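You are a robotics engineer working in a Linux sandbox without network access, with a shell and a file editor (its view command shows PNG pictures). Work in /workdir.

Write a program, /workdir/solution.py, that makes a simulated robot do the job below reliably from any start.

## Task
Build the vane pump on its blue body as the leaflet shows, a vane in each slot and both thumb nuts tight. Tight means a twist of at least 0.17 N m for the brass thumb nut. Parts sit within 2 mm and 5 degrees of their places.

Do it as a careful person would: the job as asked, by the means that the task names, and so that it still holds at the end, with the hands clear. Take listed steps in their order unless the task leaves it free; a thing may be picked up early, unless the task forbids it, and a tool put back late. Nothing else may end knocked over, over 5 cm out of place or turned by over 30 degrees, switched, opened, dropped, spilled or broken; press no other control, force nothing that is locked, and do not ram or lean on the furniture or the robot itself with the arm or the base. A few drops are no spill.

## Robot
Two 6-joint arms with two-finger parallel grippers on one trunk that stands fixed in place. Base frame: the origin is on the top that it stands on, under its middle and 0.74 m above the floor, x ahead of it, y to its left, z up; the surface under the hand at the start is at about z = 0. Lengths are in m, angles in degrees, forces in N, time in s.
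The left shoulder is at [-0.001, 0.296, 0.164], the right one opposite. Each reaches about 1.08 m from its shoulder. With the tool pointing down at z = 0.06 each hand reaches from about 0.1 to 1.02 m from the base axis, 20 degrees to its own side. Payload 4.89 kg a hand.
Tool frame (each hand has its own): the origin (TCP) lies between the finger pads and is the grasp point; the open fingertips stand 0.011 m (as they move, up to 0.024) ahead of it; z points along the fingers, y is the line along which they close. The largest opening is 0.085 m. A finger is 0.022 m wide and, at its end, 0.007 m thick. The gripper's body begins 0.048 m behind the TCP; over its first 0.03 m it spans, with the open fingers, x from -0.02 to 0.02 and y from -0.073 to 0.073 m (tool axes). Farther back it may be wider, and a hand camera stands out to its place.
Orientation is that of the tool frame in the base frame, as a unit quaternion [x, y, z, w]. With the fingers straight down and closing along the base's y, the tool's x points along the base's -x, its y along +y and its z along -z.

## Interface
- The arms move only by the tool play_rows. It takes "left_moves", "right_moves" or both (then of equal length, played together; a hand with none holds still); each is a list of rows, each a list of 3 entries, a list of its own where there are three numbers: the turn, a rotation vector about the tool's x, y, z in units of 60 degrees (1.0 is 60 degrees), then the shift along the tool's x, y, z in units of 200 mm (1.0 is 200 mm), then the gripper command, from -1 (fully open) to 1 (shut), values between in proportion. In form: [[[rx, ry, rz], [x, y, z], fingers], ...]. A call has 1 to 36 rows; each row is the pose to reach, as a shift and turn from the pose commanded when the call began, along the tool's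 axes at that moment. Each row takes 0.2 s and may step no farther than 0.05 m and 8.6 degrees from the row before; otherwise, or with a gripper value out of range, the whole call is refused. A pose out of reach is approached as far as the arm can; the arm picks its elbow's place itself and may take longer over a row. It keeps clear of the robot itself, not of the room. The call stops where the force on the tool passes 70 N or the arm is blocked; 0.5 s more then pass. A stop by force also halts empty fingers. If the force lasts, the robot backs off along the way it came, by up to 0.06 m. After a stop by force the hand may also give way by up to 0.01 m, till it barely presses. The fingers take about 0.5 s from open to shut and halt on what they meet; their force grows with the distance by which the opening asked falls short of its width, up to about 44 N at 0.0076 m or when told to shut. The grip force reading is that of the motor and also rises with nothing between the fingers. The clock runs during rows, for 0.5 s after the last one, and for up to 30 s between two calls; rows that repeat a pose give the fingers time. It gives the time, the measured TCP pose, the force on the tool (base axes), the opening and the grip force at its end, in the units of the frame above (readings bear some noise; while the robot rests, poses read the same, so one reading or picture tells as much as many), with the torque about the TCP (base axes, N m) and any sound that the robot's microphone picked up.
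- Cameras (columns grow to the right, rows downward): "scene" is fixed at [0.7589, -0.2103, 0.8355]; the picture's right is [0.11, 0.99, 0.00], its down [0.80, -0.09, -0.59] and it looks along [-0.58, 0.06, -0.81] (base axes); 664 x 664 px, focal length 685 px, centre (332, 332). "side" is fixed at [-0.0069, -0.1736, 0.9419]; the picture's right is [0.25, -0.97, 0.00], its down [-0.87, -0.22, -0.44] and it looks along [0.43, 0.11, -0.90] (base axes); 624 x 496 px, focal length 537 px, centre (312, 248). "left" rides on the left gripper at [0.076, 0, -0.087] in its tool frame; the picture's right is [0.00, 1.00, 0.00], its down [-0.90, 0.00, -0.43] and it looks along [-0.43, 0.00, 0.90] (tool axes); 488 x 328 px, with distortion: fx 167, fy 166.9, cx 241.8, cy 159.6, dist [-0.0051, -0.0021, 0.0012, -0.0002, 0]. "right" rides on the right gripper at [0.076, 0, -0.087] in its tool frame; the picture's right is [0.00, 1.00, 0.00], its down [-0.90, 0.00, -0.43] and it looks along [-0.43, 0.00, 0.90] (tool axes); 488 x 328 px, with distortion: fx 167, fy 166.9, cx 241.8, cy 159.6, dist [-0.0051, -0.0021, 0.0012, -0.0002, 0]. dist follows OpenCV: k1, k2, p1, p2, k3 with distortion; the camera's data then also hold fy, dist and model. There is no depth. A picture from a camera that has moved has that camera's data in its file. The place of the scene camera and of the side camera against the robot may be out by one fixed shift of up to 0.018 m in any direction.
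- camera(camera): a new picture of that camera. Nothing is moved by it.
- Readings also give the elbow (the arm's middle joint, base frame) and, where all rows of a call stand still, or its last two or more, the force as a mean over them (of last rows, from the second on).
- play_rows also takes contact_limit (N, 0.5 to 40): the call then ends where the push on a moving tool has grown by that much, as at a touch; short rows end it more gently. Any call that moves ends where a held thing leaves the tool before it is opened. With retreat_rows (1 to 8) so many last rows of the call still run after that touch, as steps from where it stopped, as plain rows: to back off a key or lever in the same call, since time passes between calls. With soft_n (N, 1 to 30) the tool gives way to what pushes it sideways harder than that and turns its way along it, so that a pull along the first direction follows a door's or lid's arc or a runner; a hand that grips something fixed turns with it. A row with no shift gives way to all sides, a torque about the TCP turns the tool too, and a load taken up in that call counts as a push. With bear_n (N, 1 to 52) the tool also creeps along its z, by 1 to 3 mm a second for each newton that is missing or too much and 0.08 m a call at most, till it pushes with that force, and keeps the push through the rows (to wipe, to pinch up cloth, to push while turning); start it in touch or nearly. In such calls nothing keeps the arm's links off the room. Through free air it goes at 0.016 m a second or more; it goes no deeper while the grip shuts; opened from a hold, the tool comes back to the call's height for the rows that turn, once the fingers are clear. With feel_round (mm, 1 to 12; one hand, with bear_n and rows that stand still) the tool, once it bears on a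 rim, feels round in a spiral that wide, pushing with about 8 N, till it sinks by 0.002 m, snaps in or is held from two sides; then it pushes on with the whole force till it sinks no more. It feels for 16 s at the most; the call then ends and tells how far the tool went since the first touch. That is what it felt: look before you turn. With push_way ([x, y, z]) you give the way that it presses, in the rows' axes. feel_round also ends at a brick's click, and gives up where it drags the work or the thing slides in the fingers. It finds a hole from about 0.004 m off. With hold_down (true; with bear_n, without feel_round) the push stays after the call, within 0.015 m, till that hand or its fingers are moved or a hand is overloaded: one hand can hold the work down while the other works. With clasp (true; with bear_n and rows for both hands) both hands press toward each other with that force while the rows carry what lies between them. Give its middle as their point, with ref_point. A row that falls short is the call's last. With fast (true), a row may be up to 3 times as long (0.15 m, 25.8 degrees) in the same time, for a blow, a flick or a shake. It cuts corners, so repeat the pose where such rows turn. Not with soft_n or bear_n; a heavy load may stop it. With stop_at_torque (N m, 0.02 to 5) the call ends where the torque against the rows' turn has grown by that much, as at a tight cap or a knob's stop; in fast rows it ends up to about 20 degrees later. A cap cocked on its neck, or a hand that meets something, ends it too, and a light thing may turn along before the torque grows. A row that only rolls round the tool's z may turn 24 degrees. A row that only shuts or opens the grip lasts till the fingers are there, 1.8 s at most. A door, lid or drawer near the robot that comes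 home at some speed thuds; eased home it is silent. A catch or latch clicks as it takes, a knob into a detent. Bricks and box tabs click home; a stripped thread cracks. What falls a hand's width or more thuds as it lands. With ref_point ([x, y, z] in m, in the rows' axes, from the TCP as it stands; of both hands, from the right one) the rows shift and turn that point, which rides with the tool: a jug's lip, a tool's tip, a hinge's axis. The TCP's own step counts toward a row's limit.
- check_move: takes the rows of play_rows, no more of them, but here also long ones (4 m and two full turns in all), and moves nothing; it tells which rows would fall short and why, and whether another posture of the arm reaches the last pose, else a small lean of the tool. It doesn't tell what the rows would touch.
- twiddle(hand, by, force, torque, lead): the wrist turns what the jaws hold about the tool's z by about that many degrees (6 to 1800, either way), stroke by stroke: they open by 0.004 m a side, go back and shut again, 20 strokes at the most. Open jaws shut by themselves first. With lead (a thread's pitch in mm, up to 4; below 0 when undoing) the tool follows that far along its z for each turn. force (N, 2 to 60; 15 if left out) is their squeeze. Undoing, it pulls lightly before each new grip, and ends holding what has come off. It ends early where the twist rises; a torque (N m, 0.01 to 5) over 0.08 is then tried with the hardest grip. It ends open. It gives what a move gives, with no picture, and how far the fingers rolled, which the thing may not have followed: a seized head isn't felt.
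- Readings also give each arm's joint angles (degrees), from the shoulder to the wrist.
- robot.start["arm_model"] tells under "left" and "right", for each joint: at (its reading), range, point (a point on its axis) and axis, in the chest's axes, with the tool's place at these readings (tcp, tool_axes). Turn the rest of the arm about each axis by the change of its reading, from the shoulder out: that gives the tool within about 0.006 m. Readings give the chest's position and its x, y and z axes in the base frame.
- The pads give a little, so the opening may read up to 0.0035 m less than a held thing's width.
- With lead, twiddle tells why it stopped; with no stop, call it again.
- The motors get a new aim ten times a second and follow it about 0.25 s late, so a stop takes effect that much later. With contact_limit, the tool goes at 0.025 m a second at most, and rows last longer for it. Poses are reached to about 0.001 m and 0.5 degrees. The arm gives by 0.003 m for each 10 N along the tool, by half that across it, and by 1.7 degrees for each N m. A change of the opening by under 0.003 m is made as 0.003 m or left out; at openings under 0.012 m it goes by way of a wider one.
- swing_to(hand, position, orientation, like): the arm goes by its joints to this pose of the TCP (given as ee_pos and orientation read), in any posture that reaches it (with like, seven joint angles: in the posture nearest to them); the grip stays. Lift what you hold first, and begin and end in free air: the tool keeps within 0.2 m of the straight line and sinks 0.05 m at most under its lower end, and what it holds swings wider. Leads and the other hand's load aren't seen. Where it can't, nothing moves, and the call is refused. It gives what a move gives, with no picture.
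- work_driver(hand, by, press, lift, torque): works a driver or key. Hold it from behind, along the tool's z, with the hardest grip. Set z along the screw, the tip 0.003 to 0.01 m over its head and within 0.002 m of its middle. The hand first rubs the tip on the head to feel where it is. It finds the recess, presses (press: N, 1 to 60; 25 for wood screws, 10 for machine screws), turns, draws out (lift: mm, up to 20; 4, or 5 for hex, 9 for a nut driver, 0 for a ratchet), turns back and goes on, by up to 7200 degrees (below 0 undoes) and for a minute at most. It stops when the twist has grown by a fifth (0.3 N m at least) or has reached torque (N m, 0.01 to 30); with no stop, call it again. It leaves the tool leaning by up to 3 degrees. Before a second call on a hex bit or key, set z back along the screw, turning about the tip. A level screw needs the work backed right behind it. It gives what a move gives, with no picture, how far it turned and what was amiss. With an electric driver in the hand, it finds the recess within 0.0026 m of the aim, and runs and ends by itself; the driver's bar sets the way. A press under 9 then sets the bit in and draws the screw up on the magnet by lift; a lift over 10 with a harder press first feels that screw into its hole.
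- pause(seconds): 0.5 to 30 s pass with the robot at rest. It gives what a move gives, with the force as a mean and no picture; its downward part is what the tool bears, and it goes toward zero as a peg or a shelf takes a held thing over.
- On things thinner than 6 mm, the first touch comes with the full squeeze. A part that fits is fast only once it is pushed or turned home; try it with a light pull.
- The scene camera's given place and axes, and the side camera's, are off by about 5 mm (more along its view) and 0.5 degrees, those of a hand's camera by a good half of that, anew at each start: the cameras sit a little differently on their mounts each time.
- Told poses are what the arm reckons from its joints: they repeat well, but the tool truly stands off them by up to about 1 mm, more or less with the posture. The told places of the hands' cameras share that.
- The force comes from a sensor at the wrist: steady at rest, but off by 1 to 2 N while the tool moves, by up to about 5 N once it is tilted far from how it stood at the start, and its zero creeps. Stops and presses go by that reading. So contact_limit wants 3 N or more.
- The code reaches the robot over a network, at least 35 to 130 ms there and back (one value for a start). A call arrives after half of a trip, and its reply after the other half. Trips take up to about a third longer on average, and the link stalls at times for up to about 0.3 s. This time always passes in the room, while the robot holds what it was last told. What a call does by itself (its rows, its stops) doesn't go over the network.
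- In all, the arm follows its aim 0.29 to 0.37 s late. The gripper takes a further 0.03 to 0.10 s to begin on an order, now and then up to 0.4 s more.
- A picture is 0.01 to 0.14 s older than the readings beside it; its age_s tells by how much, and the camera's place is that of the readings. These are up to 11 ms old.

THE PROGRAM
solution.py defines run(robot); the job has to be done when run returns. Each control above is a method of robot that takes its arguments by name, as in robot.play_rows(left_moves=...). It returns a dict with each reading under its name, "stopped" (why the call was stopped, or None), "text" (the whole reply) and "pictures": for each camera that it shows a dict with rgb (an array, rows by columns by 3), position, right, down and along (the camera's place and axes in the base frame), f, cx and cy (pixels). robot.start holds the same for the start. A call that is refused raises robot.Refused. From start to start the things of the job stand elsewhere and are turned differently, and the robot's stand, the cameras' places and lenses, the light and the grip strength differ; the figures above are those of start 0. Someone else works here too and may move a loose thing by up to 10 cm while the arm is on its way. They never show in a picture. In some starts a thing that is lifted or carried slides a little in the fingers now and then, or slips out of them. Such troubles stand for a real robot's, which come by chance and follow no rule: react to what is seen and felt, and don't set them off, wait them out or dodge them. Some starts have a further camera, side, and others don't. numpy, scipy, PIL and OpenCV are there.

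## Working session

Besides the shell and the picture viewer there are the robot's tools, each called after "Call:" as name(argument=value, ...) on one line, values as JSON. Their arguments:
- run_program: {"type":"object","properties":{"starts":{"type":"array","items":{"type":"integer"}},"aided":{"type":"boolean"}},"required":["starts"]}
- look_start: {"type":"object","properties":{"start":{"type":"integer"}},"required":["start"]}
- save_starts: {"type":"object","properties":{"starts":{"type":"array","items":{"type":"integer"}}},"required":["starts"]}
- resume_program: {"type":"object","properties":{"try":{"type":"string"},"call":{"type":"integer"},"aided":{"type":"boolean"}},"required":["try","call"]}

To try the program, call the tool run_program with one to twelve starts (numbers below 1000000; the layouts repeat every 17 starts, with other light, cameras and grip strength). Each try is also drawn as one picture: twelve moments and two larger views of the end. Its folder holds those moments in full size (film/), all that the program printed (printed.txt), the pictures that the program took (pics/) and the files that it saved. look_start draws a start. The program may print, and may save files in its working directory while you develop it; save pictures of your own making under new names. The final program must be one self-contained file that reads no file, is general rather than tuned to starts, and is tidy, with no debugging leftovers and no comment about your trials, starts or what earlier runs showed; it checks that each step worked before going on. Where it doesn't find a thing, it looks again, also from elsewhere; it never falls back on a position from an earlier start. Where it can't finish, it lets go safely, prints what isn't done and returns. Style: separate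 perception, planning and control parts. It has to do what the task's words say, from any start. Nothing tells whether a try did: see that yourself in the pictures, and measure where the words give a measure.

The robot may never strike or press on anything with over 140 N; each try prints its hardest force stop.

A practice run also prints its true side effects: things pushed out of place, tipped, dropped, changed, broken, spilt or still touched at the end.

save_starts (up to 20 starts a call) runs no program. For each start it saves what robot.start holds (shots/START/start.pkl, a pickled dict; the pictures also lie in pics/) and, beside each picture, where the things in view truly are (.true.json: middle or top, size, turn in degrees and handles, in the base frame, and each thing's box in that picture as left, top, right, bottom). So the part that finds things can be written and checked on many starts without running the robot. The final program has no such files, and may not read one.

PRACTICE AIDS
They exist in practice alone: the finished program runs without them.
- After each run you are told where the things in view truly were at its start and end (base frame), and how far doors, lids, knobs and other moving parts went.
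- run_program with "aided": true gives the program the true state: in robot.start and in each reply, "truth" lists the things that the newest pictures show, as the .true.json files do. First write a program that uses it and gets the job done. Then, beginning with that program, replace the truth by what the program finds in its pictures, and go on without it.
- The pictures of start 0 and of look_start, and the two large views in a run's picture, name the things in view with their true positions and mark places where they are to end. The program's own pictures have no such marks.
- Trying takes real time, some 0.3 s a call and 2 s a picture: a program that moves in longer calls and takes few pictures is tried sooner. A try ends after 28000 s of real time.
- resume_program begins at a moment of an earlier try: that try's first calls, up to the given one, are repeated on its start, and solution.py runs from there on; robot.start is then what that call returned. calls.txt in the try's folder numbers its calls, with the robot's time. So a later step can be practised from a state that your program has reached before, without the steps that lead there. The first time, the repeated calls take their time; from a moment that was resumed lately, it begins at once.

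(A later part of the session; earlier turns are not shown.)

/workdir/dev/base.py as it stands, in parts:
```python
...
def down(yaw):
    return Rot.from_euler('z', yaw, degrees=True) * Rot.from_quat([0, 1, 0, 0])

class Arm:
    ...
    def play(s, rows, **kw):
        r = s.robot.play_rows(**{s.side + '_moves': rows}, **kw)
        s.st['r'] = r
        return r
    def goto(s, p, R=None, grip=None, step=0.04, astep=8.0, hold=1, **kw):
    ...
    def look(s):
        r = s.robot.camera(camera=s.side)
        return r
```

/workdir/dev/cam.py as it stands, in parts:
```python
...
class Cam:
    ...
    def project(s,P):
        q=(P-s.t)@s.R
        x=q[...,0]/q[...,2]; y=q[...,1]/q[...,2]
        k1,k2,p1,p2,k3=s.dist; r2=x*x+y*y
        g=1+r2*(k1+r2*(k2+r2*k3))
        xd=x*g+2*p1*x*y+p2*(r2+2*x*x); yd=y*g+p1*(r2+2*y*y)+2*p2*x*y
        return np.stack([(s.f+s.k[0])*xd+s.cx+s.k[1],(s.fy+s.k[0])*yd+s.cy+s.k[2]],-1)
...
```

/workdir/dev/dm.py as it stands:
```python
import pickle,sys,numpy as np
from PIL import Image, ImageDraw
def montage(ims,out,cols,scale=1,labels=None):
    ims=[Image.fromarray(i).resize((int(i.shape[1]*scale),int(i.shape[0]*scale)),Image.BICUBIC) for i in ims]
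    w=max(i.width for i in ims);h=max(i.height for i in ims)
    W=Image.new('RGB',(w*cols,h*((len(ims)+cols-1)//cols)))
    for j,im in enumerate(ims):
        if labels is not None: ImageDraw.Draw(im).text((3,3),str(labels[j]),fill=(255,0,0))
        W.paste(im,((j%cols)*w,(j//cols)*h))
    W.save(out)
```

View /tmp/a.png

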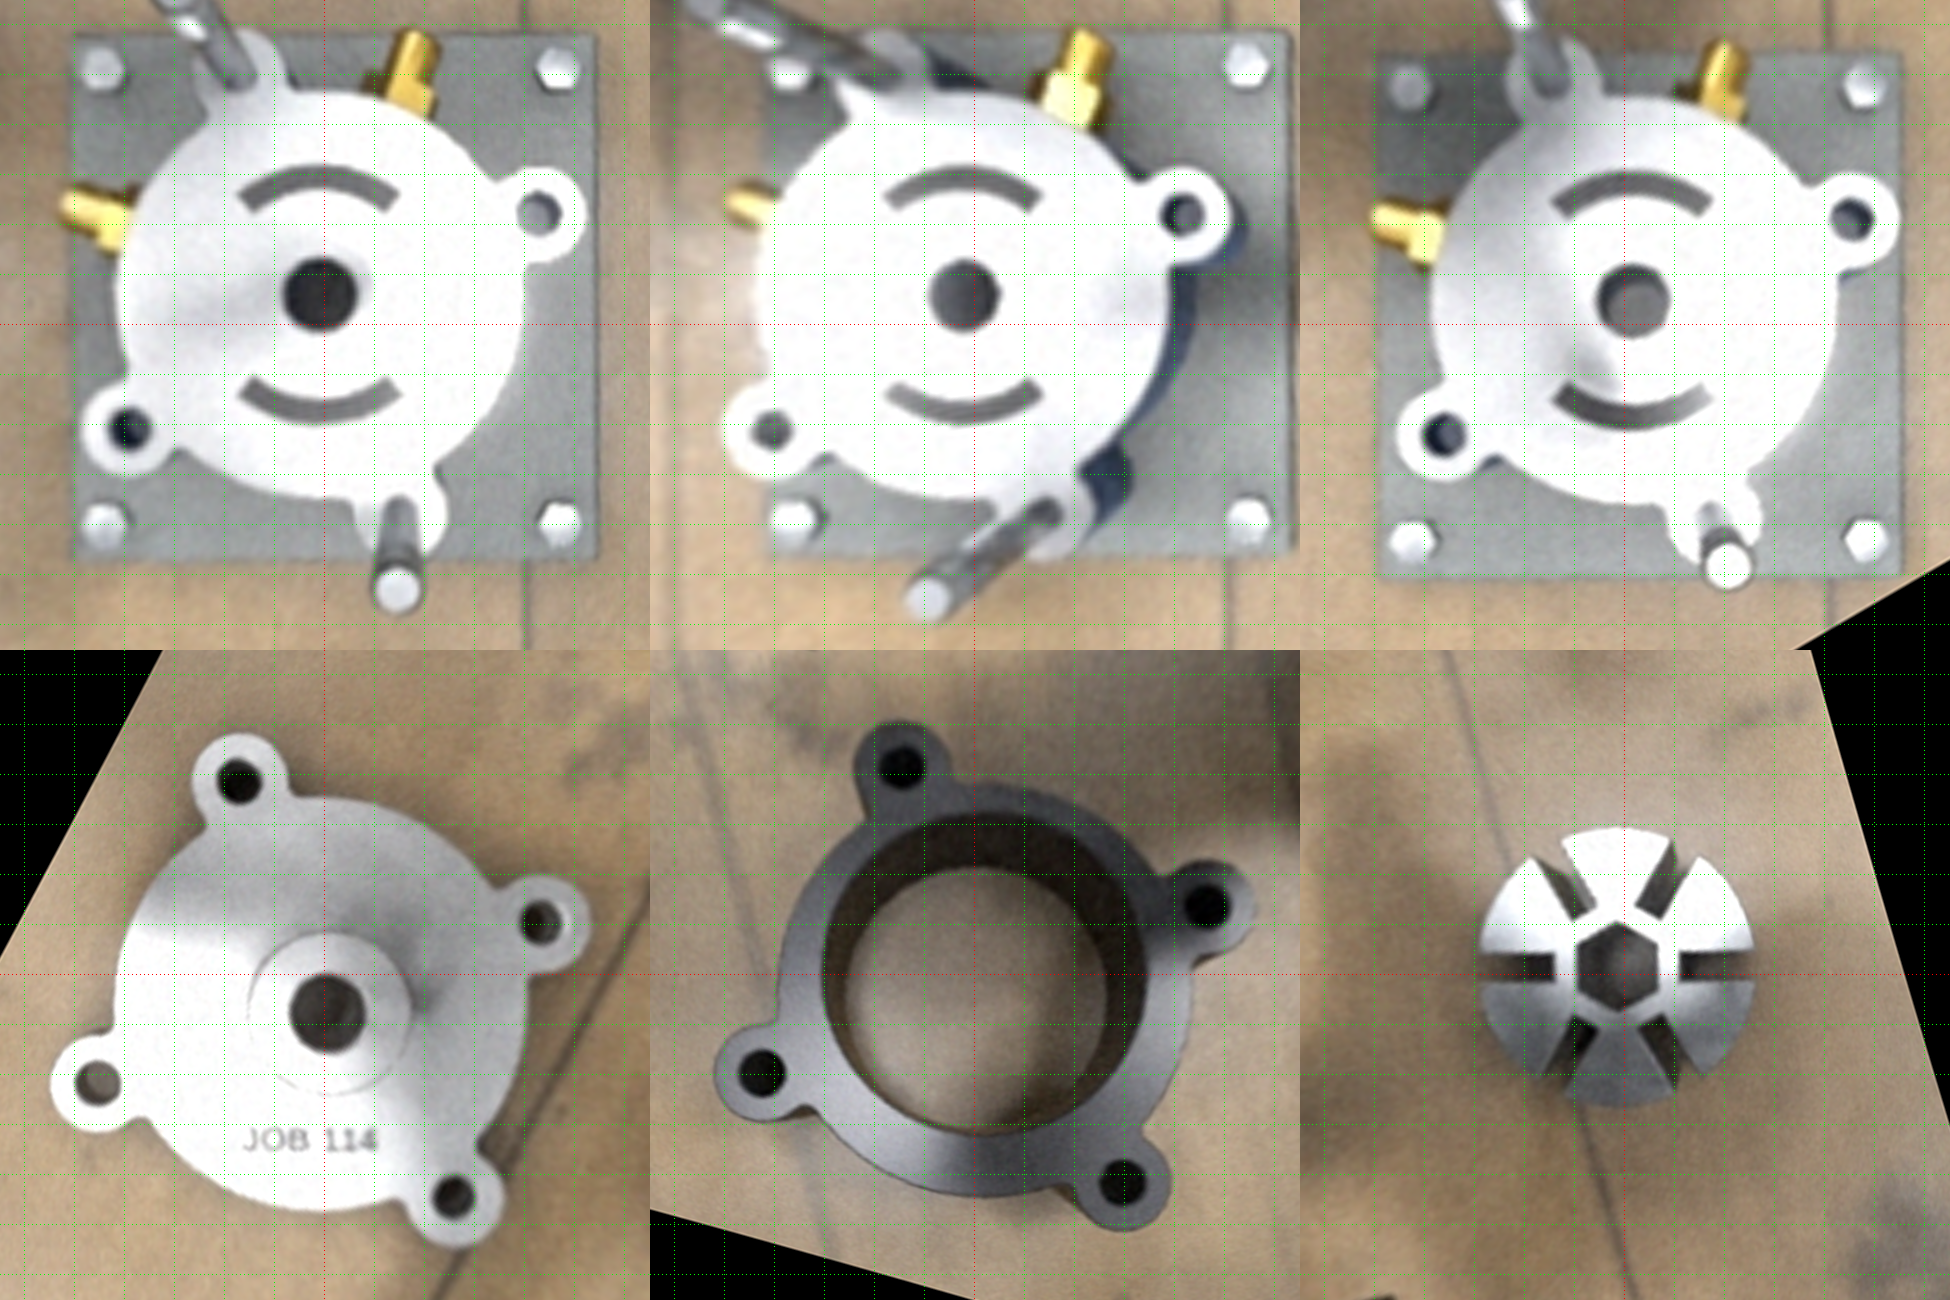

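```bash
cd /workdir; cat > dev/ba.py <<'E'
import sys; sys.path.insert(0,'/workdir/dev')
from dm import *; from cam import *
from scipy.optimize import least_squares
from scipy.ndimage import map_coordinates, gaussian_filter
def prep(c):
    im=c.rgb.astype(np.float32)
    c.im=np.stack([gaussian_filter(im[...,k],0.6) for k in range(3)],-1)
def search(c,uv,n,rng):
    s=np.arange(-rng-1,rng+1.01,0.25)
    p=uv[:,None]+s[None,:,None]*n[:,None]
    t=np.stack([-n[:,1],n[:,0]],-1)
    v=0
    for o in (-0.7,0.7):
        q=(p+o*t[:,None]).astype(np.float32)
        v=v+cv2.remap(c.im,q[...,0],q[...,1],cv2.INTER_CUBIC)/2
    g=np.linalg.norm(v[:,4:]-v[:,:-4],axis=-1); s=s[2:-2]
    w=g*np.exp(-0.5*(s/rng)**2)
    pk=(g[:,1:-1]>=g[:,:-2])&(g[:,1:-1]>=g[:,2:])
    k=np.argmax(w[:,1:-1]*pk,1)+1; i=np.arange(len(k))
    a,b,d=g[i,k-1],g[i,k],g[i,k+1]
    off=s[k]+0.25*np.clip(0.5*(a-d)/np.minimum(a-2*b+d,-1e-6),-1,1)
    return off,b*pk[i,k-1]
def circ(x,y,z,r,a0=0,a1=360,n=None):
    n=n or 24
    a=np.radians(a0+(np.arange(n)+.5)/n*(a1-a0))
    return np.c_[x+r*np.cos(a),y+r*np.sin(a),np.full(n,z)],np.c_[-np.sin(a),np.cos(a),np.zeros(n)]
def line(p,q,n=8):
    p,q=np.array(p,float),np.array(q,float); s=(np.arange(n)+.5)/n
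    return p+s[:,None]*(q-p),np.tile((q-p)/np.linalg.norm(q-p),(n,1))
def place(F,x,y,yaw):
    R=Rot.from_euler('z',yaw,degrees=True).as_matrix()
    P=np.vstack([f[0] for f in F]);T=np.vstack([f[1] for f in F])
    return (P@R.T+[x,y,0])/1000,T@R.T
def gripmask(uv):
    u,v=uv[:,0],uv[:,1]
    return (u>3)&(u<484)&(v>3)&((v<186)|((abs(u-240)<55)&(v<283)))
def run_ba(cams,model,par,free,calib,calfree,ranges=(4,3,2,1.5,1.2,1.2),pershift=0,verbose=True):
    """model(par,cam)->P,T ; calib: dict side->9 vec"""
    sides=sorted(set(c.side for c in cams))
    nc=len(calfree)
    sh=np.zeros((len(cams),3))
    def unpack(x):
        p=dict(par); p.update(zip(free,x[:len(free)])); cal={}
        for k,sd in enumerate(sides):
            cc=calib[sd].copy(); cc[calfree]=x[len(free)+k*nc:len(free)+(k+1)*nc]*np.array([1e-3]*6+[1]*3)[calfree]; cal[sd]=cc
        return p,cal
    x=np.r_[[par[k] for k in free],np.concatenate([calib[sd][calfree]/np.array([1e-3]*6+[1]*3)[calfree] for sd in sides])]
    for rng in ranges:
        p,cal=unpack(x); obs=[]
        for c in cams:
            c.set(cal[c.side]); P,T=model(p,c); uv=c.project(P); t=c.project(P+T*1e-4)-uv; t/=np.linalg.norm(t,axis=1,keepdims=True)
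            n=np.c_[-t[:,1],t[:,0]]; off,g=search(c,uv,n,rng)
            w=np.clip(g/25,0,1)*gripmask(uv)*(g>6)
            obs.append((uv+n*off[:,None],n,w))
        def res(x):
            p,cal=unpack(x); out=[]
            for c,(m,n,w) in zip(cams,obs):
                c.set(cal[c.side]); P,T=model(p,c); out.append(((c.project(P)-m)*n).sum(1)*w)
            return np.concatenate(out)
        r=least_squares(res,x,loss='cauchy',f_scale=max(0.25,rng/5),max_nfev=12,diff_step=None); x=r.x
    p,cal=unpack(x); rr=res(x); W=np.concatenate([o[2] for o in obs])
    if verbose:
        print({k:round(p[k],2) for k in free}); print({k:np.round(v*np.array([1e3]*3+[57.3]*3+[1]*3),2) for k,v in cal.items()}); print('median res',np.median(abs(rr[W>.5])))
    return p,cal,obs
def draw(c,P,scale=4,half=70,obs=None):
    uv=c.project(P); m=np.median(uv,0).astype(int); x0,y0=m-half
    M=np.array([[scale,0,(-x0+.5)*scale-.5],[0,scale,(-y0+.5)*scale-.5]],float)
    im=cv2.warpAffine(c.rgb,M,(2*half*scale,2*half*scale),flags=cv2.INTER_CUBIC)
    for u in uv@M[:,:2].T+M[:,2]: cv2.circle(im,(int(round(u[0]*16)),int(round(u[1]*16))),14,(255,0,0),-1,cv2.LINE_AA,4)
    return im
def load(f):
    D=pickle.load(open(f,'rb')); out=[]
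    for d in D:
        c=Cam(d['pic']); c.side=d['side']; c.tag=d['tag']; c.read=d['read']; prep(c); out.append(c)
    return out
E
cat > dev/m1.py <<'E'
from ba import *
C=load('/workdir/runs/003_start0/data.pkl')
def pol(r,a): return r*np.cos(np.radians(a)),r*np.sin(np.radians(a))
def body(p,c):
    z=p['z']; F=[circ(0,0,z,p['rb'],n=20)]
    for a0,a1 in ((35,95),(125,185),(215,290),(320,365)): F.append(circ(0,0,z,p['R'],a0,a1,14))
    for k in '1234':
        x,y=pol(p['e'+k],p['a'+k]); F.append(circ(x,y,z,p['re'],p['a'+k]-90,p['a'+k]+90,10))
        if k in '24': F.append(circ(x,y,z,p['rh'],n=12))
        else: F.append(circ(x,y,p['zs'],p['rs'],n=10))
    for a in (0,180):
        F+= [circ(0,0,z,p['k0'],a-33,a+33,10),circ(0,0,z,p['k1'],a-33,a+33,10)]
    h,g=p['hx'],p['hy']; cs=[(h,g),(-h,g),(-h,-g),(h,-g)]
    for i in range(4): F.append(line([*cs[i],p['zp']],[*cs[(i+1)%4],p['zp']],14))
    return place(F,p['x'],p['y'],p['yaw'])
par=dict(x=291.5,y=-44.5,yaw=-90,z=40,rb=7.3,R=41,e1=47,e2=47,e3=47,e4=47,a1=20,a2=110,a3=200,a4=305,re=9,rh=4.3,zs=95,rs=4,k0=21.5,k1=26,hx=62,hy=62,zp=6)
cal={'left':np.zeros(9),'right':np.zeros(9)}
cams=C[:18]
if __name__=='__main__':
  ims=[draw(c,body(par,c)[0]) for c in [cams[i] for i in (0,1,5,10,14,15)]]
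  montage(ims,'/tmp/a.png',3)
E
cd dev; python3 m1.py
```

```text
(no output)
```

View /tmp/a.png

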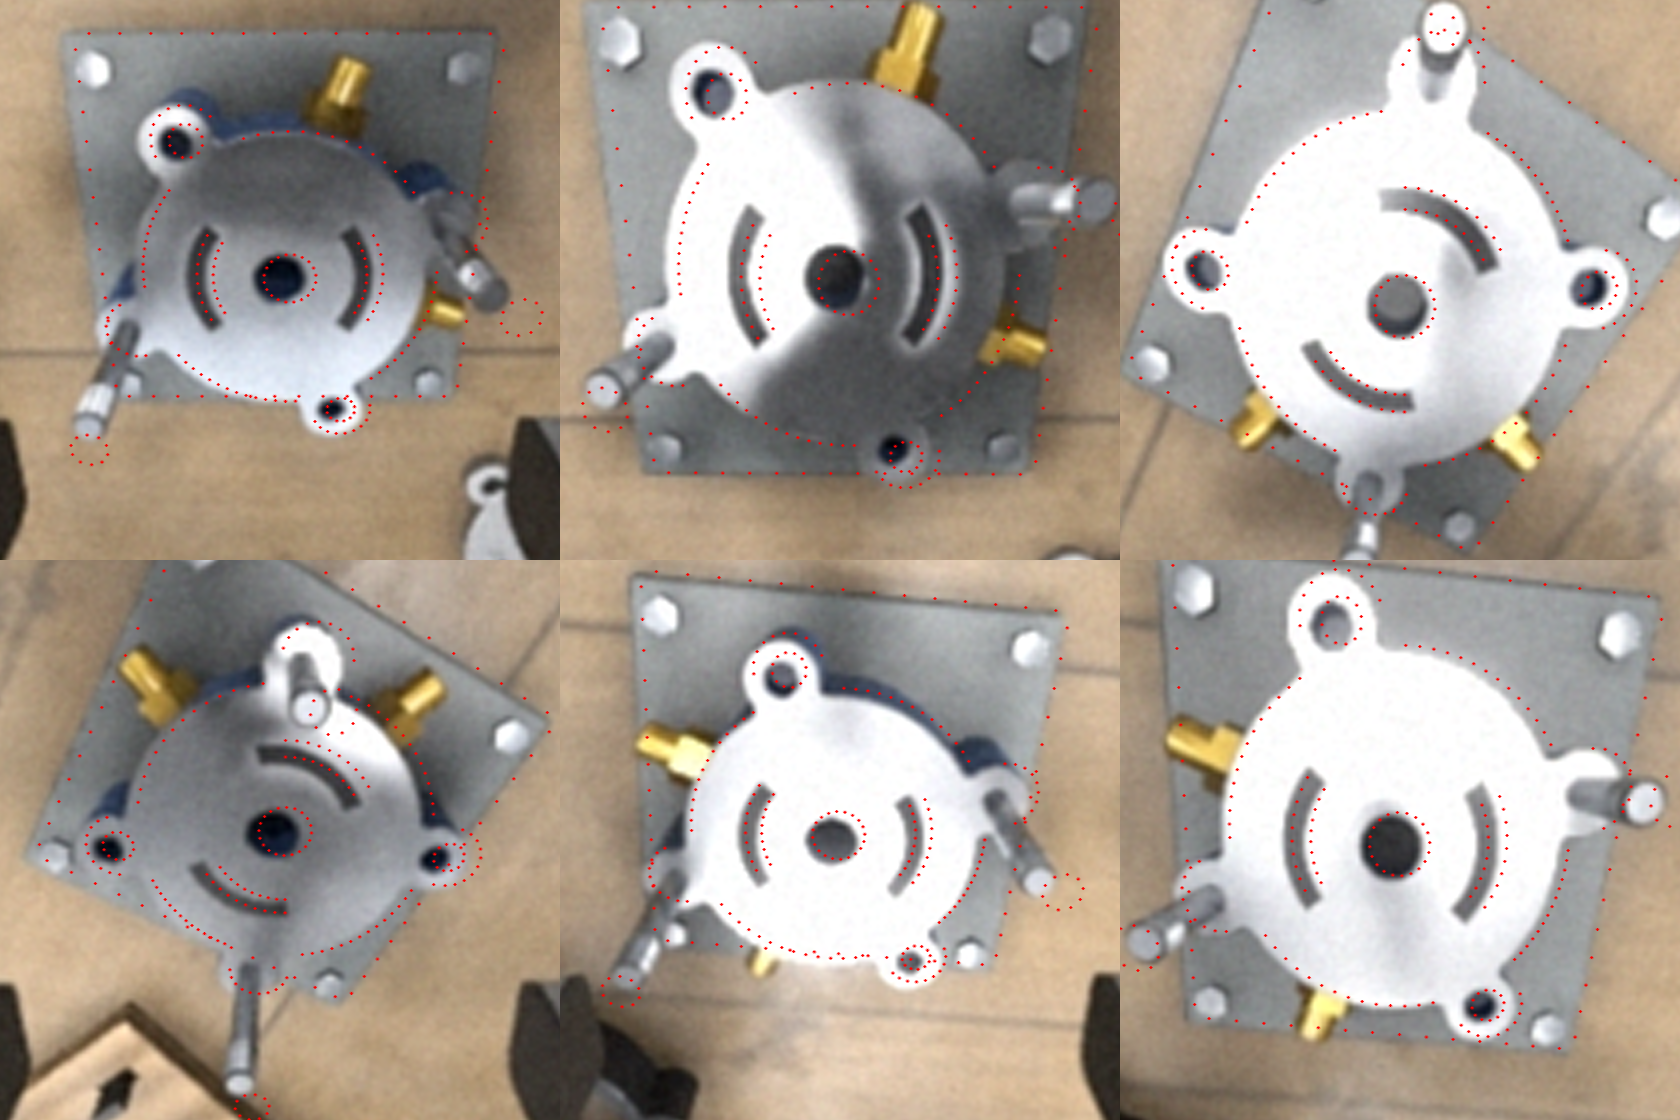

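```bash
cd /workdir/dev; cat > m2.py <<'E'
from m1 import *
def ring(p,c):
    z=p['Rz']; F=[circ(p['Rbx'],p['Rby'],z,p['Rrb'],n=50)]
    for a0,a1 in ((35,95),(125,185),(215,290),(320,365)): F.append(circ(0,0,z,p['RR'],a0,a1,14))
    for k in '1234':
        x,y=pol(p['Re'+k],p['Ra'+k]); F.append(circ(x,y,z,p['Rre'],p['Ra'+k]-90,p['Ra'+k]+90,10))
        F.append(circ(x,y,z,p['Rrh'+k],n=14))
    return place(F,p['Rx'],p['Ry'],p['Ryaw'])
def cover(p,c):
    z=p['Cz']; F=[circ(0,0,p['Czb'],p['Crb'],n=24),circ(0,0,p['Czb'],p['Cro'],n=24)]
    for a0,a1 in ((35,95),(125,185),(215,290),(320,365)): F.append(circ(0,0,z,p['CR'],a0,a1,14))
    for k in '1234':
        x,y=pol(p['Ce'+k],p['Ca'+k]); F.append(circ(x,y,z,p['Cre'],p['Ca'+k]-90,p['Ca'+k]+90,10))
        F.append(circ(x,y,z,p['Crh'+k],n=14))
    return place(F,p['Cx'],p['Cy'],p['Cyaw'])
def rotor(p,c):
    z=p['Oz']; F=[]
    for k in range(6):
        R=Rot.from_euler('z',60*k,degrees=True).as_matrix()
        G=[circ(0,0,z,p['OR'],10,50,8),line([p['Oh'],-3,z],[p['Oh'],3,z],3),line([p['Os'],-1.5,z],[p['Os'],1.5,z],2),line([14.5,p['Ow'],z],[25,p['Ow'],z],5),line([14.5,-p['Ow'],z],[25,-p['Ow'],z],5)]
        F+=[(a@R.T,b@R.T) for a,b in G]
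    return place(F,p['Ox'],p['Oy'],p['Oyaw'])
def nut(p,c):
    return place([circ(0,0,p['Nz'],p['NR'],n=30),circ(0,0,p['Nz'],p['Nr'],n=14)],p['Nx'],p['Ny'],0)
M=dict(body=body,ring=ring,cover=cover,rotor=rotor,nut=nut)
model=lambda p,c:M[c.tag](p,c)
par.update(zs=89,Rz=26,Rbx=0,Rby=3.5,Rrb=32.5,RR=41,Rre=9,Rx=153,Ry=48.5,Ryaw=166,Cz=8,Czb=25,Crb=6.5,Cro=14,CR=41,Cre=9,Cx=421,Cy=68.5,Cyaw=28,Oz=26,OR=27,Oh=8,Os=12.5,Ow=2.9,Ox=313,Oy=189,Oyaw=164,Nz=21,NR=11,Nr=4.3,Nx=299,Ny=94)
par.update(Rx=153.7,Ry=54.7,Cx=420.3,Cy=69.6)
for k,a in zip('1234',(20,110,200,305)):
    for s in 'RC': par[s+'e'+k]=47; par[s+'a'+k]=a; par[s+'rh'+k]=4.5
cal['left'][0]=0.002
cams=C[:18]+[c for i,c in enumerate(C[20:48]) if i%7!=5]
if __name__=='__main__':
  pose=['x','y','yaw','z','zs','zp','Rx','Ry','Ryaw','Cx','Cy','Cyaw','Cz','Ox','Oy','Oyaw','Nx','Ny']
  p,cal,_=run_ba(cams,model,par,pose,cal,[0,1,2,3,4,5],ranges=(4,3,2))
  free=[k for k in par if k not in ('a1','Ra1','Ca1','Rz')]
  p,cal,obs=run_ba(cams,model,p,free,cal,[0,1,2,3,4,5],ranges=(2,1.5,1.2))
  pickle.dump((p,cal),open('/tmp/p.pkl','wb'))
  ims=[draw(c,model(p,c)[0],half=60) for c in [cams[i] for i in (0,1,10,14,18,19,24,25,30,31,36,37)]]
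  montage(ims,'/tmp/a.png',4)
  run_ba(cams,model,p,free,cal,list(range(9)),ranges=(1.2,))
E
time python3 m2.py
```

```text
{'x': np.float64(290.71), 'y': np.float64(-45.04), 'yaw': np.float64(-90.01), 'z': np.float64(37.9), 'zs': np.float64(83.74), 'zp': np.float64(6.99), 'Rx': np.float64(154.07), 'Ry': np.float64(54.67), 'Ryaw': np.float64(166.31), 'Cx': np.float64(420.76), 'Cy': np.float64(68.99), 'Cyaw': np.float64(27.56), 'Cz': np.float64(7.76), 'Ox': np.float64(313.99), 'Oy': np.float64(189.45), 'Oyaw': np.float64(164.35), 'Nx': np.float64(299.62), 'Ny': np.float64(94.17)}
{'left': array([ 2.21, -0.01,  2.03,  0.41,  0.04,  0.3 ,  0.  ,  0.  ,  0.  ])}
median res 0.42174736444933586
{'x': np.float64(290.68), 'y': np.float64(-45.11), 'yaw': np.float64(-90.09), 'z': np.float64(39.31), 'rb': np.float64(7.05), 'R': np.float64(39.91), 'e1': np.float64(45.55), 'e2': np.float64(45.67), 'e3': np.float64(45.58), 'e4': np.float64(45.47), 'a2': np.float64(110.08), 'a3': np.float64(200.24), 'a4': np.float64(305.09), 're': np.float64(9.2), 'rh': np.float64(4.0), 'zs': np.float64(85.43), 'rs': np.float64(2.86), 'k0': np.float64(20.48), 'k1': np.float64(25.37), 'hx': np.float64(60.62), 'hy': np.float64(60.59), 'zp': np.float64(7.79), 'Rbx': np.float64(0.06), 'Rby': np.float64(3.32), 'Rrb': np.float64(31.38), 'RR': np.float64(40.06), 'Rre': np.float64(9.5), 'Rx': np.float64(154.15), 'Ry': np.float64(54.63), 'Ryaw': np.float64(166.24), 'Cz': np.float64(8.61), 'Czb': np.float64(24.71), 'Crb': np.float64(6.45), 'Cro': np.float64(13.35), 'CR': np.float64(39.85), 'Cre': np.float64(9.27), 'Cx': np.float64(420.75), 'Cy': np.float64(69.17), 'Cyaw': np.float64(27.59), 'Oz': np.float64(25.96), 'OR': np.float64(26.65), 'Oh': np.float64(7.75), 'Os': np.float64(11.96), 'Ow': np.float64(2.95),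 'Ox': np.float64(314.06), 'Oy': np.float64(189.45), 'Oyaw': np.float64(164.35), 'Nz': np.float64(20.84), 'NR': np.float64(10.54), 'Nr': np.float64(4.56), 'Nx': np.float64(299.62), 'Ny': np.float64(94.19), 'Re1': np.float64(45.83), 'Rrh1': np.float64(4.37), 'Ce1': np.float64(45.62), 'Crh1': np.float64(4.31), 'Re2': np.float64(45.62), 'Ra2': np.float64(109.84), 'Rrh2': np.float64(4.29), 'Ce2': np.float64(45.61), 'Ca2': np.float64(110.07), 'Crh2': np.float64(4.32), 'Re3': np.float64(45.62), 'Ra3': np.float64(199.91), 'Rrh3': np.float64(4.46), 'Ce3': np.float64(45.49), 'Ca3': np.float64(199.97), 'Crh3': np.float64(4.28), 'Re4': np.float64(45.53), 'Ra4': np.float64(305.31), 'Rrh4': np.float64(4.43), 'Ce4': np.float64(45.54), 'Ca4': np.float64(304.91), 'Crh4': np.float64(4.1)}
{'left': array([ 2.11, -0.78,  4.11,  0.21,  0.07,  0.31,  0.  ,  0.  ,  0.  ])}
median res 0.19167583117342418
{'x': np.float64(290.69), 'y': np.float64(-45.11), 'yaw': np.float64(-90.12), 'z': np.float64(39.2), 'rb': np.float64(7.05), 'R': np.float64(39.89), 'e1': np.float64(45.56), 'e2': np.float64(45.65), 'e3': np.float64(45.61), 'e4': np.float64(45.46), 'a2': np.float64(110.11), 'a3': np.float64(200.28), 'a4': np.float64(305.11), 're': np.float64(9.19), 'rh': np.float64(4.0), 'zs': np.float64(85.44), 'rs': np.float64(2.86), 'k0': np.float64(20.47), 'k1': np.float64(25.36), 'hx': np.float64(60.57), 'hy': np.float64(60.53), 'zp': np.float64(7.49), 'Rbx': np.float64(0.05), 'Rby': np.float64(3.33), 'Rrb': np.float64(31.41), 'RR': np.float64(40.1), 'Rre': np.float64(9.51), 'Rx': np.float64(154.14), 'Ry': np.float64(54.65), 'Ryaw': np.float64(166.25), 'Cz': np.float64(8.55), 'Czb': np.float64(24.7), 'Crb': np.float64(6.45), 'Cro': np.float64(13.36), 'CR': np.float64(39.88), 'Cre': np.float64(9.28), 'Cx':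 np.float64(420.75), 'Cy': np.float64(69.17), 'Cyaw': np.float64(27.56), 'Oz': np.float64(25.96), 'OR': np.float64(26.67), 'Oh': np.float64(7.76), 'Os': np.float64(11.97), 'Ow': np.float64(2.95), 'Ox': np.float64(314.05), 'Oy': np.float64(189.45), 'Oyaw': np.float64(164.33), 'Nz': np.float64(20.84), 'NR': np.float64(10.55), 'Nr': np.float64(4.56), 'Nx': np.float64(299.62), 'Ny': np.float64(94.19), 'Re1': np.float64(45.89), 'Rrh1': np.float64(4.36), 'Ce1': np.float64(45.62), 'Crh1': np.float64(4.31), 'Re2': np.float64(45.64), 'Ra2': np.float64(109.86), 'Rrh2': np.float64(4.29), 'Ce2': np.float64(45.63), 'Ca2': np.float64(110.06), 'Crh2': np.float64(4.32), 'Re3': np.float64(45.64), 'Ra3': np.float64(199.85), 'Rrh3': np.float64(4.45), 'Ce3': np.float64(45.55), 'Ca3': np.float64(200.01), 'Crh3': np.float64(4.28), 'Re4': np.float64(45.58), 'Ra4': np.float64(305.28), 'Rrh4': np.float64(4.44), 'Ce4': np.float64(45.57), 'Ca4': np.float64(304.93), 'Crh4': np.float64(4.11)}
{'left': array([ 2.12, -0.66,  3.56,  0.14, -0.08,  0.32,  0.65, -0.43,  0.36])}
median res 0.19169868419140362
real	1m1.705s
user	1m9.580s
sys	0m0.246s
```

View /tmp/a.png

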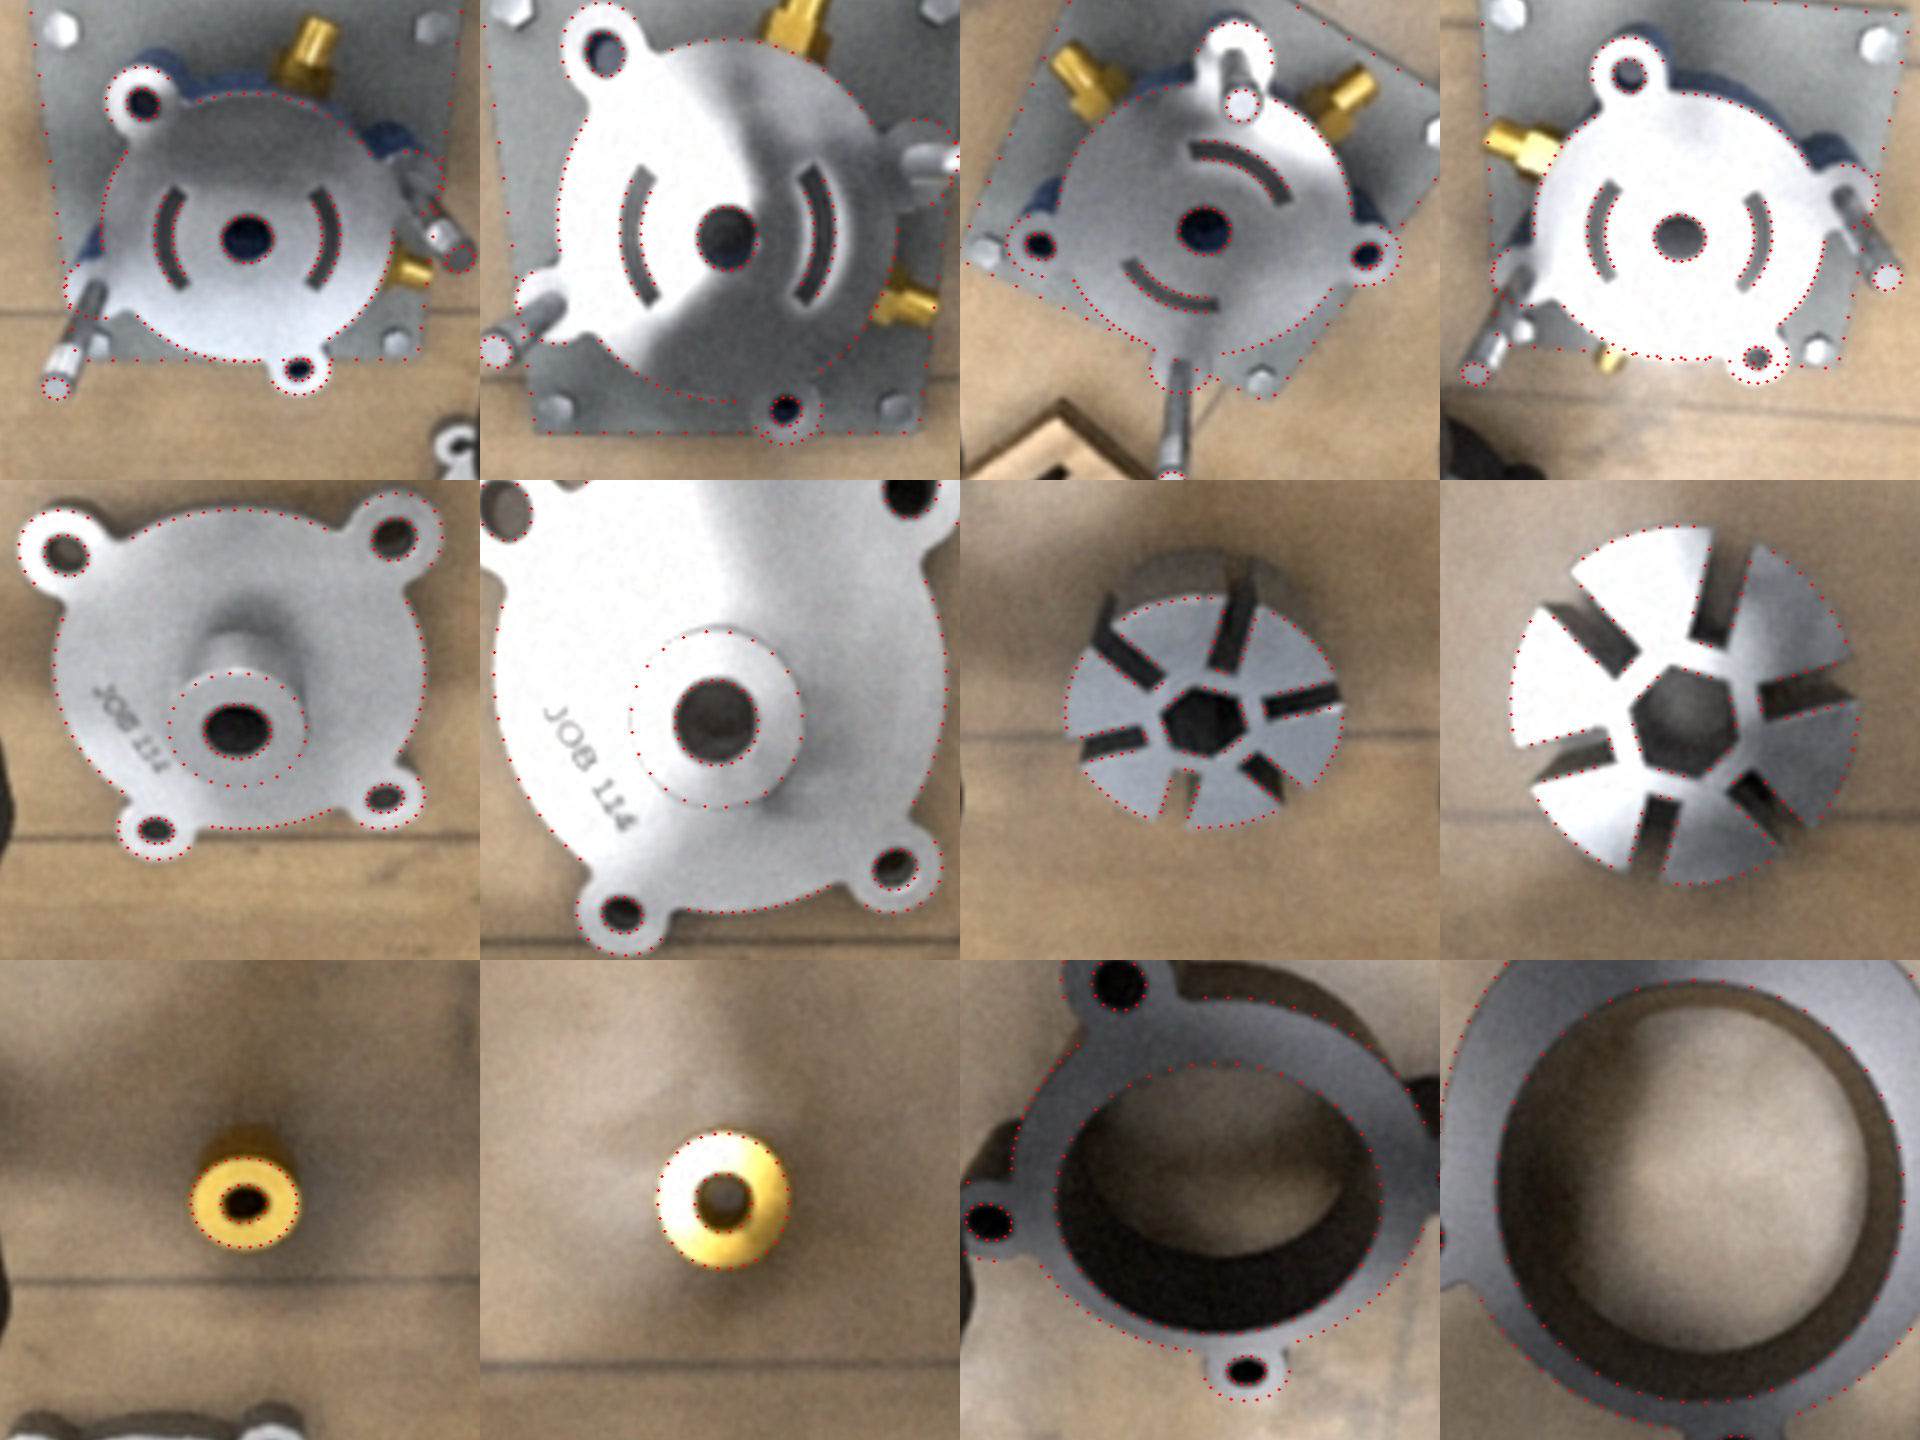

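```bash
cd /workdir/dev; cat > m3.py <<'E'
from m2 import *
import json,glob
S=set()
for f in glob.glob('/workdir/shots/*/pics/*.true.json'):
    for t in json.load(open(f))['things']: S.add((t['name'],tuple(t['size']),tuple(t['foot_top_z'])))
for s in sorted(S): print(s)
p,cal=pickle.load(open('/tmp/p.pkl','rb'))
cal['right']=np.zeros(9)
for side,cs in (('left',C[:18]),('right',C[57:])):
    q,cl,_=run_ba(cs,model,p,['x','y','yaw'],cal,[0,1,2,3,4,5],ranges=(5,4,3,2,1.5,1.2))
    for c in cs:
        r,_,_=run_ba([c],model,q,['x','y','yaw'],cl,[],ranges=(1.2,1.2),verbose=False)
        print(side,c.read[side+'_ee_pos'],c.read[side+'_joint angles'][6],np.round([r[k]-q[k] for k in ('x','y','yaw')],2))
E
python3 m3.py
```

```text
('black cam ring', (0.105, 0.099, 0.026), (0.0, 0.026))
('brass thumb nut', (0.022, 0.021, 0.021), (0.0, 0.021))
('bright steel gear', (0.052, 0.052, 0.012), (0.0, 0.012))
('brown fiber gear', (0.058, 0.058, 0.012), (0.0, 0.012))
('carbon vane', (0.015, 0.005, 0.026), (0.005, 0.031))
('change gear leaflet', (0.42, 0.193, 0.265), (0.0, 0.265))
('hex drive shaft', (0.015, 0.017, 0.096), (0.005, 0.101))
('pump cover', (0.105, 0.099, 0.025), (0.0, 0.025))
('pump dowel', (0.008, 0.008, 0.048), (0.005, 0.053))
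('red spacing collar', (0.029, 0.029, 0.012), (0.0, 0.012))
('slotted rotor', (0.054, 0.053, 0.026), (0.0, 0.026))
('vane holder', (0.14, 0.13, 0.014), (0.0, 0.014))
('vane pump leaflet', (0.42, 0.193, 0.265), (0.0, 0.265))
{'x': np.float64(290.69), 'y': np.float64(-45.11), 'yaw': np.float64(-90.15)}
{'left': array([ 2.31, -0.63,  4.15,  0.25, -0.  ,  0.35,  0.  ,  0.  ,  0.  ])}
median res 0.1821952025585262
left [0.2918, -0.0483, 0.1252] 48.9 [-0.06  0.02 -0.06]
left [0.3519, -0.0486, 0.1253] 44.0 [-0.07 -0.07 -0.02]
left [0.2918, -0.0482, 0.1245] 108.4 [0.07 0.06 0.01]
left [0.3209, 0.0037, 0.1252] 102.0 [ 0.   -0.06 -0.02]
left [0.2915, -0.0489, 0.1249] 169.1 [0.03 0.01 0.02]
left [0.2619, 0.0031, 0.125] 167.5 [ 0.14  0.16 -0.04]
left [0.2912, -0.048, 0.1253] 108.6 [-0.09  0.12  0.05]
left [0.3211, 0.0031, 0.1249] 102.0 [ 0.03 -0.03 -0.06]
left [0.2921, -0.0482, 0.1254] 49.0 [-0.19  0.09 -0.1 ]
left [0.3513, -0.0488, 0.1246] 44.4 [0.04 0.03 0.07]
left [0.2922, -0.0482, 0.1248] -11.5 [-0.1  -0.01 -0.1 ]
left [0.3209, -0.1001, 0.125] -10.2 [ 0.   -0.01  0.09]
left [0.2916, -0.049, 0.1256] -70.9 [-0.12 -0.12  0.02]
left [0.2607, -0.1005, 0.1247] -65.3 [ 0.19 -0.12 -0.02]
left [0.2915, -0.0487, 0.1249] -125.8 [-0.02  0.12 -0.05]
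left [0.2319, -0.0535, 0.1256] -120.2 [-0.02 -0.12 -0.05]
left [0.2917, -0.078, 0.1999] -39.3 [0.2  0.27 0.  ]
left [0.3209, -0.0486, 0.1997] 46.3 [-0.07 -0.07  0.26]
{'x': np.float64(290.66), 'y': np.float64(-45.59), 'yaw': np.float64(-90.03)}
{'right': array([-1.23, -1.64,  0.68,  0.52,  0.22, -0.11,  0.  ,  0.  ,  0.  ])}
median res 0.2068706520937293
right [0.2914, -0.0488, 0.1246] -79.8 [-0.17  0.2   0.02]
right [0.262, 0.0035, 0.1248] -71.9 [0.02 0.01 0.  ]
right [0.291, -0.048, 0.1254] -19.9 [ 0.01 -0.1  -0.01]
right [0.322, 0.0034, 0.1246] -16.9 [-0.02 -0.09  0.02]
right [0.2913, -0.0485, 0.1249] 39.9 [-0.06 -0.08  0.19]
right [0.3519, -0.0491, 0.1253] 35.4 [-0.07 -0.08  0.04]
right [0.2913, -0.0485, 0.125] 100.1 [ 0.17 -0.1  -0.1 ]
right [0.3209, -0.1006, 0.1249] 91.9 [0.2  0.17 0.04]
right [0.2917, -0.0483, 0.1248] 160.5 [-0.09 -0.16  0.07]
right [0.262, -0.1004, 0.1248] 156.8 [-0.03  0.13  0.01]
```

```bash
cd /workdir; cat > dev/e3.py <<'E'
def run(robot):
    st = {'r': robot.start}
    L = Arm(robot, 'left', st); Rr = Arm(robot, 'right', st)
    data = []
    def snap(A, tag):
        r = A.look()
        data.append(dict(tag=tag, side=A.side, pic=r['pictures'][A.side], read={k: v for k, v in st['r'].items() if k not in ('pictures', 'truth')}))
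    def brief(r):
        print('   ', r['stopped'], r['time_s'], r['left_ee_pos'], r['left_wrist_force'], r['left_moment'], r['left_opening'], r['left_finger_force'], [l for l in r['text'].split('\n') if not l.startswith(('left_', 'right_', 'chest', 'time'))])
    L.goto([0.36, 0.30, 0.3], down(0))
    for rows in ([[[0,0,0],[0,0,0.5],-1]], [[[0,0,0],[1.0,0,0.5],-1],[[0,0,0],[1.3,0.3,1.2],-1]], [[[0,0,-2.9],[0,0,0],-1]], [[[0,0,0],[-4,0,0],-1]],[[[0,0,0],[1.5,-1.5,1.0],-1]], [[[0,0,0],[-0.3,-3.5,0],-1]], [[[0,0,4.0],[0,0,0],-1]]):
        try:
            r = robot.check_move(left_moves=rows); print(rows, r)
        except robot.Refused as e: print('refused', e)
    L.goto([0.45, 0.30, 0.06], down(0))
    for d in ([0.3,0,0],[0.3,0,0],[0.3,0,0],[-0.3,0,0],[-0.3,0,0],[-0.3,0,0],[0,0.2,0],[0,0.2,0],[0,-0.2,0],[0,-0.2,0],[0,0,0],[0,0,10],[0,0,0],[0,0,-10],[0,0,0]):
        r = L.play([[[0,0,0], list(np.array(d)/200), -1]]); print(d); brief(r)
    for w in (80, 54, 28, 22, 15, 12, 8, 5, 0):
        L.grip = 1 - 2 * w / 85
        r = L.play([[[0,0,0],[0,0,0],L.grip]]); print('w', w); brief(r); snap(L, 'open%d' % w)
    r = L.play([[[0,0,0],[0,0,(i+1)*0.025],1] for i in range(10)], contact_limit=5); print('touch'); brief(r)
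    r = robot.pause(seconds=0.5); brief(r)
    r = L.play([[[0,0,0],[0,0,0],1]]*2); brief(r)
    r = L.play([[[0,0,0],[0,0,0.005],1]]*2); brief(r)
    r = L.play([[[0,0,0],[0,0,0.005],1]]*2); brief(r)
    r = L.play([[[0,0,0],[0,0,-0.05],1]]*2); brief(r)
    r = L.play([[[0,0,0],[0,0,(i+1)*0.005],1] for i in range(20)], contact_limit=5); print('slow touch'); brief(r)
    r = L.play([[[0,0,0],[0,0,-0.01],1]]*2); brief(r)
    r = L.play([[[0,0,0],[0,0,0],1]]*6, bear_n=10); print('bear'); brief(r)
    r = L.play([[[0,0,0],[0,0,0],1]]*2); brief(r)
    r = L.play([[[0,0,0],[0,0,-0.05],1]]*2); brief(r)
    L.goto([0.45, 0.30, 0.2]); L.goto([0.36, 0.08, 0.22], down(90))
    Rr.goto([0.36, -0.3, 0.25], down(90))
    for w in (85, 54, 22, 5):
        L.grip = 1 - 2 * w / 85
        L.play([[[0,0,0],[0,0,0],L.grip]])
        if w == 85:
            R = down(90) * Rot.from_euler('y', -50, degrees=True)
            r = Rr.goto([0.36, -0.03, 0.27], R); print(Rr.pos, r['stopped'])
        snap(Rr, 'side%d' % w)
    L.goto([0.36, 0.08, 0.22], down(0)); snap(Rr, 'side90')
    pickle.dump(data, open('data.pkl', 'wb'))
E
cat dev/base.py dev/e3.py > solution.py
```

```text
(no output)
```

Call:
run_program(starts=[0])

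```text
start 0: the program ran to its end; ended at 69 s after 67 calls; force stops 0; side effects: none; picture: runs/004_start0/film.png
truly, at the start (base frame, m): pump dowel middle [0.374, -0.204, 0.029], turned 159.0 degrees; pump dowel middle [0.34, -0.293, 0.029], turned 159.0 degrees; hex drive shaft middle [0.357, -0.248, 0.053], turned -111.0 degrees; slotted rotor middle [0.313, 0.189, 0.013], turned 164.0 degrees; carbon vane middle [0.294, -0.173, 0.018], turned -111.0 degrees; carbon vane middle [0.277, -0.218, 0.018], turned -111.0 degrees; carbon vane middle [0.26, -0.263, 0.018], turned -111.0 degrees; carbon vane middle [0.329, -0.187, 0.018], turned -111.0 degrees; carbon vane middle [0.312, -0.231, 0.018], turned -111.0 degrees; carbon vane middle [0.295, -0.276, 0.018], turned -111.0 degrees; black cam ring middle [0.153, 0.052, 0.013], turned 166.0 degrees; pump cover middle [0.419, 0.072, 0.013], turned 28.0 degrees; brass thumb nut middle [0.299, 0.094, 0.011], turned -134.0 degrees; brass thumb nut middle [0.256, -0.362, 0.011], turned -28.0 degrees; vane pump leaflet middle [0.628, -0.084, 0.133], turned -89.0 degrees; bright steel gear middle [0.35, -0.44, 0.006], turned -91.0 degrees
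truly, at the end (base frame, m): pump dowel middle [0.374, -0.204, 0.029], turned 159.0 degrees; pump dowel middle [0.34, -0.293, 0.029], turned 159.0 degrees; hex drive shaft middle [0.357, -0.248, 0.053], turned -111.0 degrees; slotted rotor middle [0.313, 0.189, 0.013], turned 164.0 degrees; carbon vane middle [0.294, -0.173, 0.018], turned -111.0 degrees; carbon vane middle [0.277, -0.218, 0.018], turned -111.0 degrees; carbon vane middle [0.26, -0.263, 0.018], turned -111.0 degrees; carbon vane middle [0.329, -0.187, 0.018], turned -111.0 degrees; carbon vane middle [0.312, -0.231, 0.018], turned -111.0 degrees; carbon vane middle [0.295, -0.276, 0.018], turned -111.0 degrees; black cam ring middle [0.153, 0.052, 0.013], turned 166.0 degrees; pump cover middle [0.419, 0.072, 0.013], turned 28.0 degrees; brass thumb nut middle [0.299, 0.094, 0.011], turned -134.0 degrees; brass thumb nut middle [0.256, -0.362, 0.011], turned -28.0 degrees; vane pump leaflet middle [0.628, -0.084, 0.133], turned -89.0 degrees; vane holder middle [0.32, -0.234, 0.007], turned -111.0 degrees
of: [170.0, -170.0]"]
w 0
    None 32.8 [0.4491, 0.2998, 0.06] [0.1, -0.3, -0.4] [0.07, 0.0, -0.02] 0.0 35.6 ["left joints allow a turn about the tool's z of: [170.0, -170.0]"]
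touch
    stopped in row 9 (left hand): the force on the tool changed by as much as was asked; the commanded pose now lies on the row's line, as far along as the tool got 35.4 [0.4488, 0.2999, 0.0241] [-0.4, -0.7, 1.0] [0.13, -0.07, 0.02] 0.0 35.3 ["left joints allow a turn about the tool's z of: [170.0, -170.0]", "stopped in row 9 (left hand): the force on the tool changed by as much as was asked; the commanded pose now lies on the row's line, as far along as the tool got"]
    None 36.5 [0.4488, 0.2999, 0.0241] [-0.5, -0.5, 0.6] [0.11, -0.08, 0.01] 0.0 34.9 []
    None 37.7 [0.4488, 0.2999, 0.0241] [-0.3, -0.6, 0.4] [0.1, -0.03, 0.01] 0.0 35.2 ["left joints allow a turn about the tool's z of: [170.0, -170.0]"]
    None 38.8 [0.4487, 0.2999, 0.0241] [-1.3, -0.4, 3.1] [0.09, -0.07, 0.02] 0.0 35.4 ["left joints allow a turn about the tool's z of: [170.0, -170.0]"]
    None 40.0 [0.4487, 0.2999, 0.0241] [-2.2, -0.5, 5.9] [0.11, -0.07, 0.01] 0.0 35.7 ["left joints allow a turn about the tool's z of: [170.0, -170.0]"]
    None 41.2 [0.4483, 0.2999, 0.0323] [-0.2, -0.3, -0.1] [0.06, -0.02, -0.02] 0.0 35.8 ["left joints allow a turn about the tool's z of: [170.0, -170.0]"]
slow touch
    stopped in row 11 (left hand): the force on the tool changed by as much as was asked; the commanded pose now lies on the row's line, as far along as the tool got 43.9 [0.4484, 0.2999, 0.0243] [0.0, -0.1, 0.4] [0.03, -0.04, -0.01] 0.0 34.9 ["left joints allow a turn about the tool's z of: [170.0, -170.0]", "stopped in row 11 (left hand): the force on the tool changed by as much as was asked; the commanded pose now lies on the row's line, as far along as the tool got"]
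    None 45.0 [0.4486, 0.3, 0.0263] [0.1, -0.6, -0.4] [0.11, 0.02, -0.01] 0.0 35.5 ["left joints allow a turn about the tool's z of: [170.0, -170.0]"]
bear
    None 47.0 [0.4482, 0.2998, 0.0242] [-3.9, -0.6, 11.3] [0.12, -0.03, 0.01] 0.0 35.2 ["left joints allow a turn about the tool's z of: [170.0, -170.0]"]
    None 48.2 [0.4482, 0.2998, 0.0242] [-3.9, -0.7, 11.1] [0.13, -0.03, 0.0] 0.0 35.7 ["left joints allow a turn about the tool's z of: [170.0, -170.0]"]
    None 49.3 [0.4482, 0.2997, 0.0303] [-0.8, -0.4, -0.5] [0.07, -0.11, 0.0] 0.0 35.8 ["left joints allow a turn about the tool's z of: [170.0, -170.0]"]
[ 0.3599 -0.0296  0.27  ] None
```

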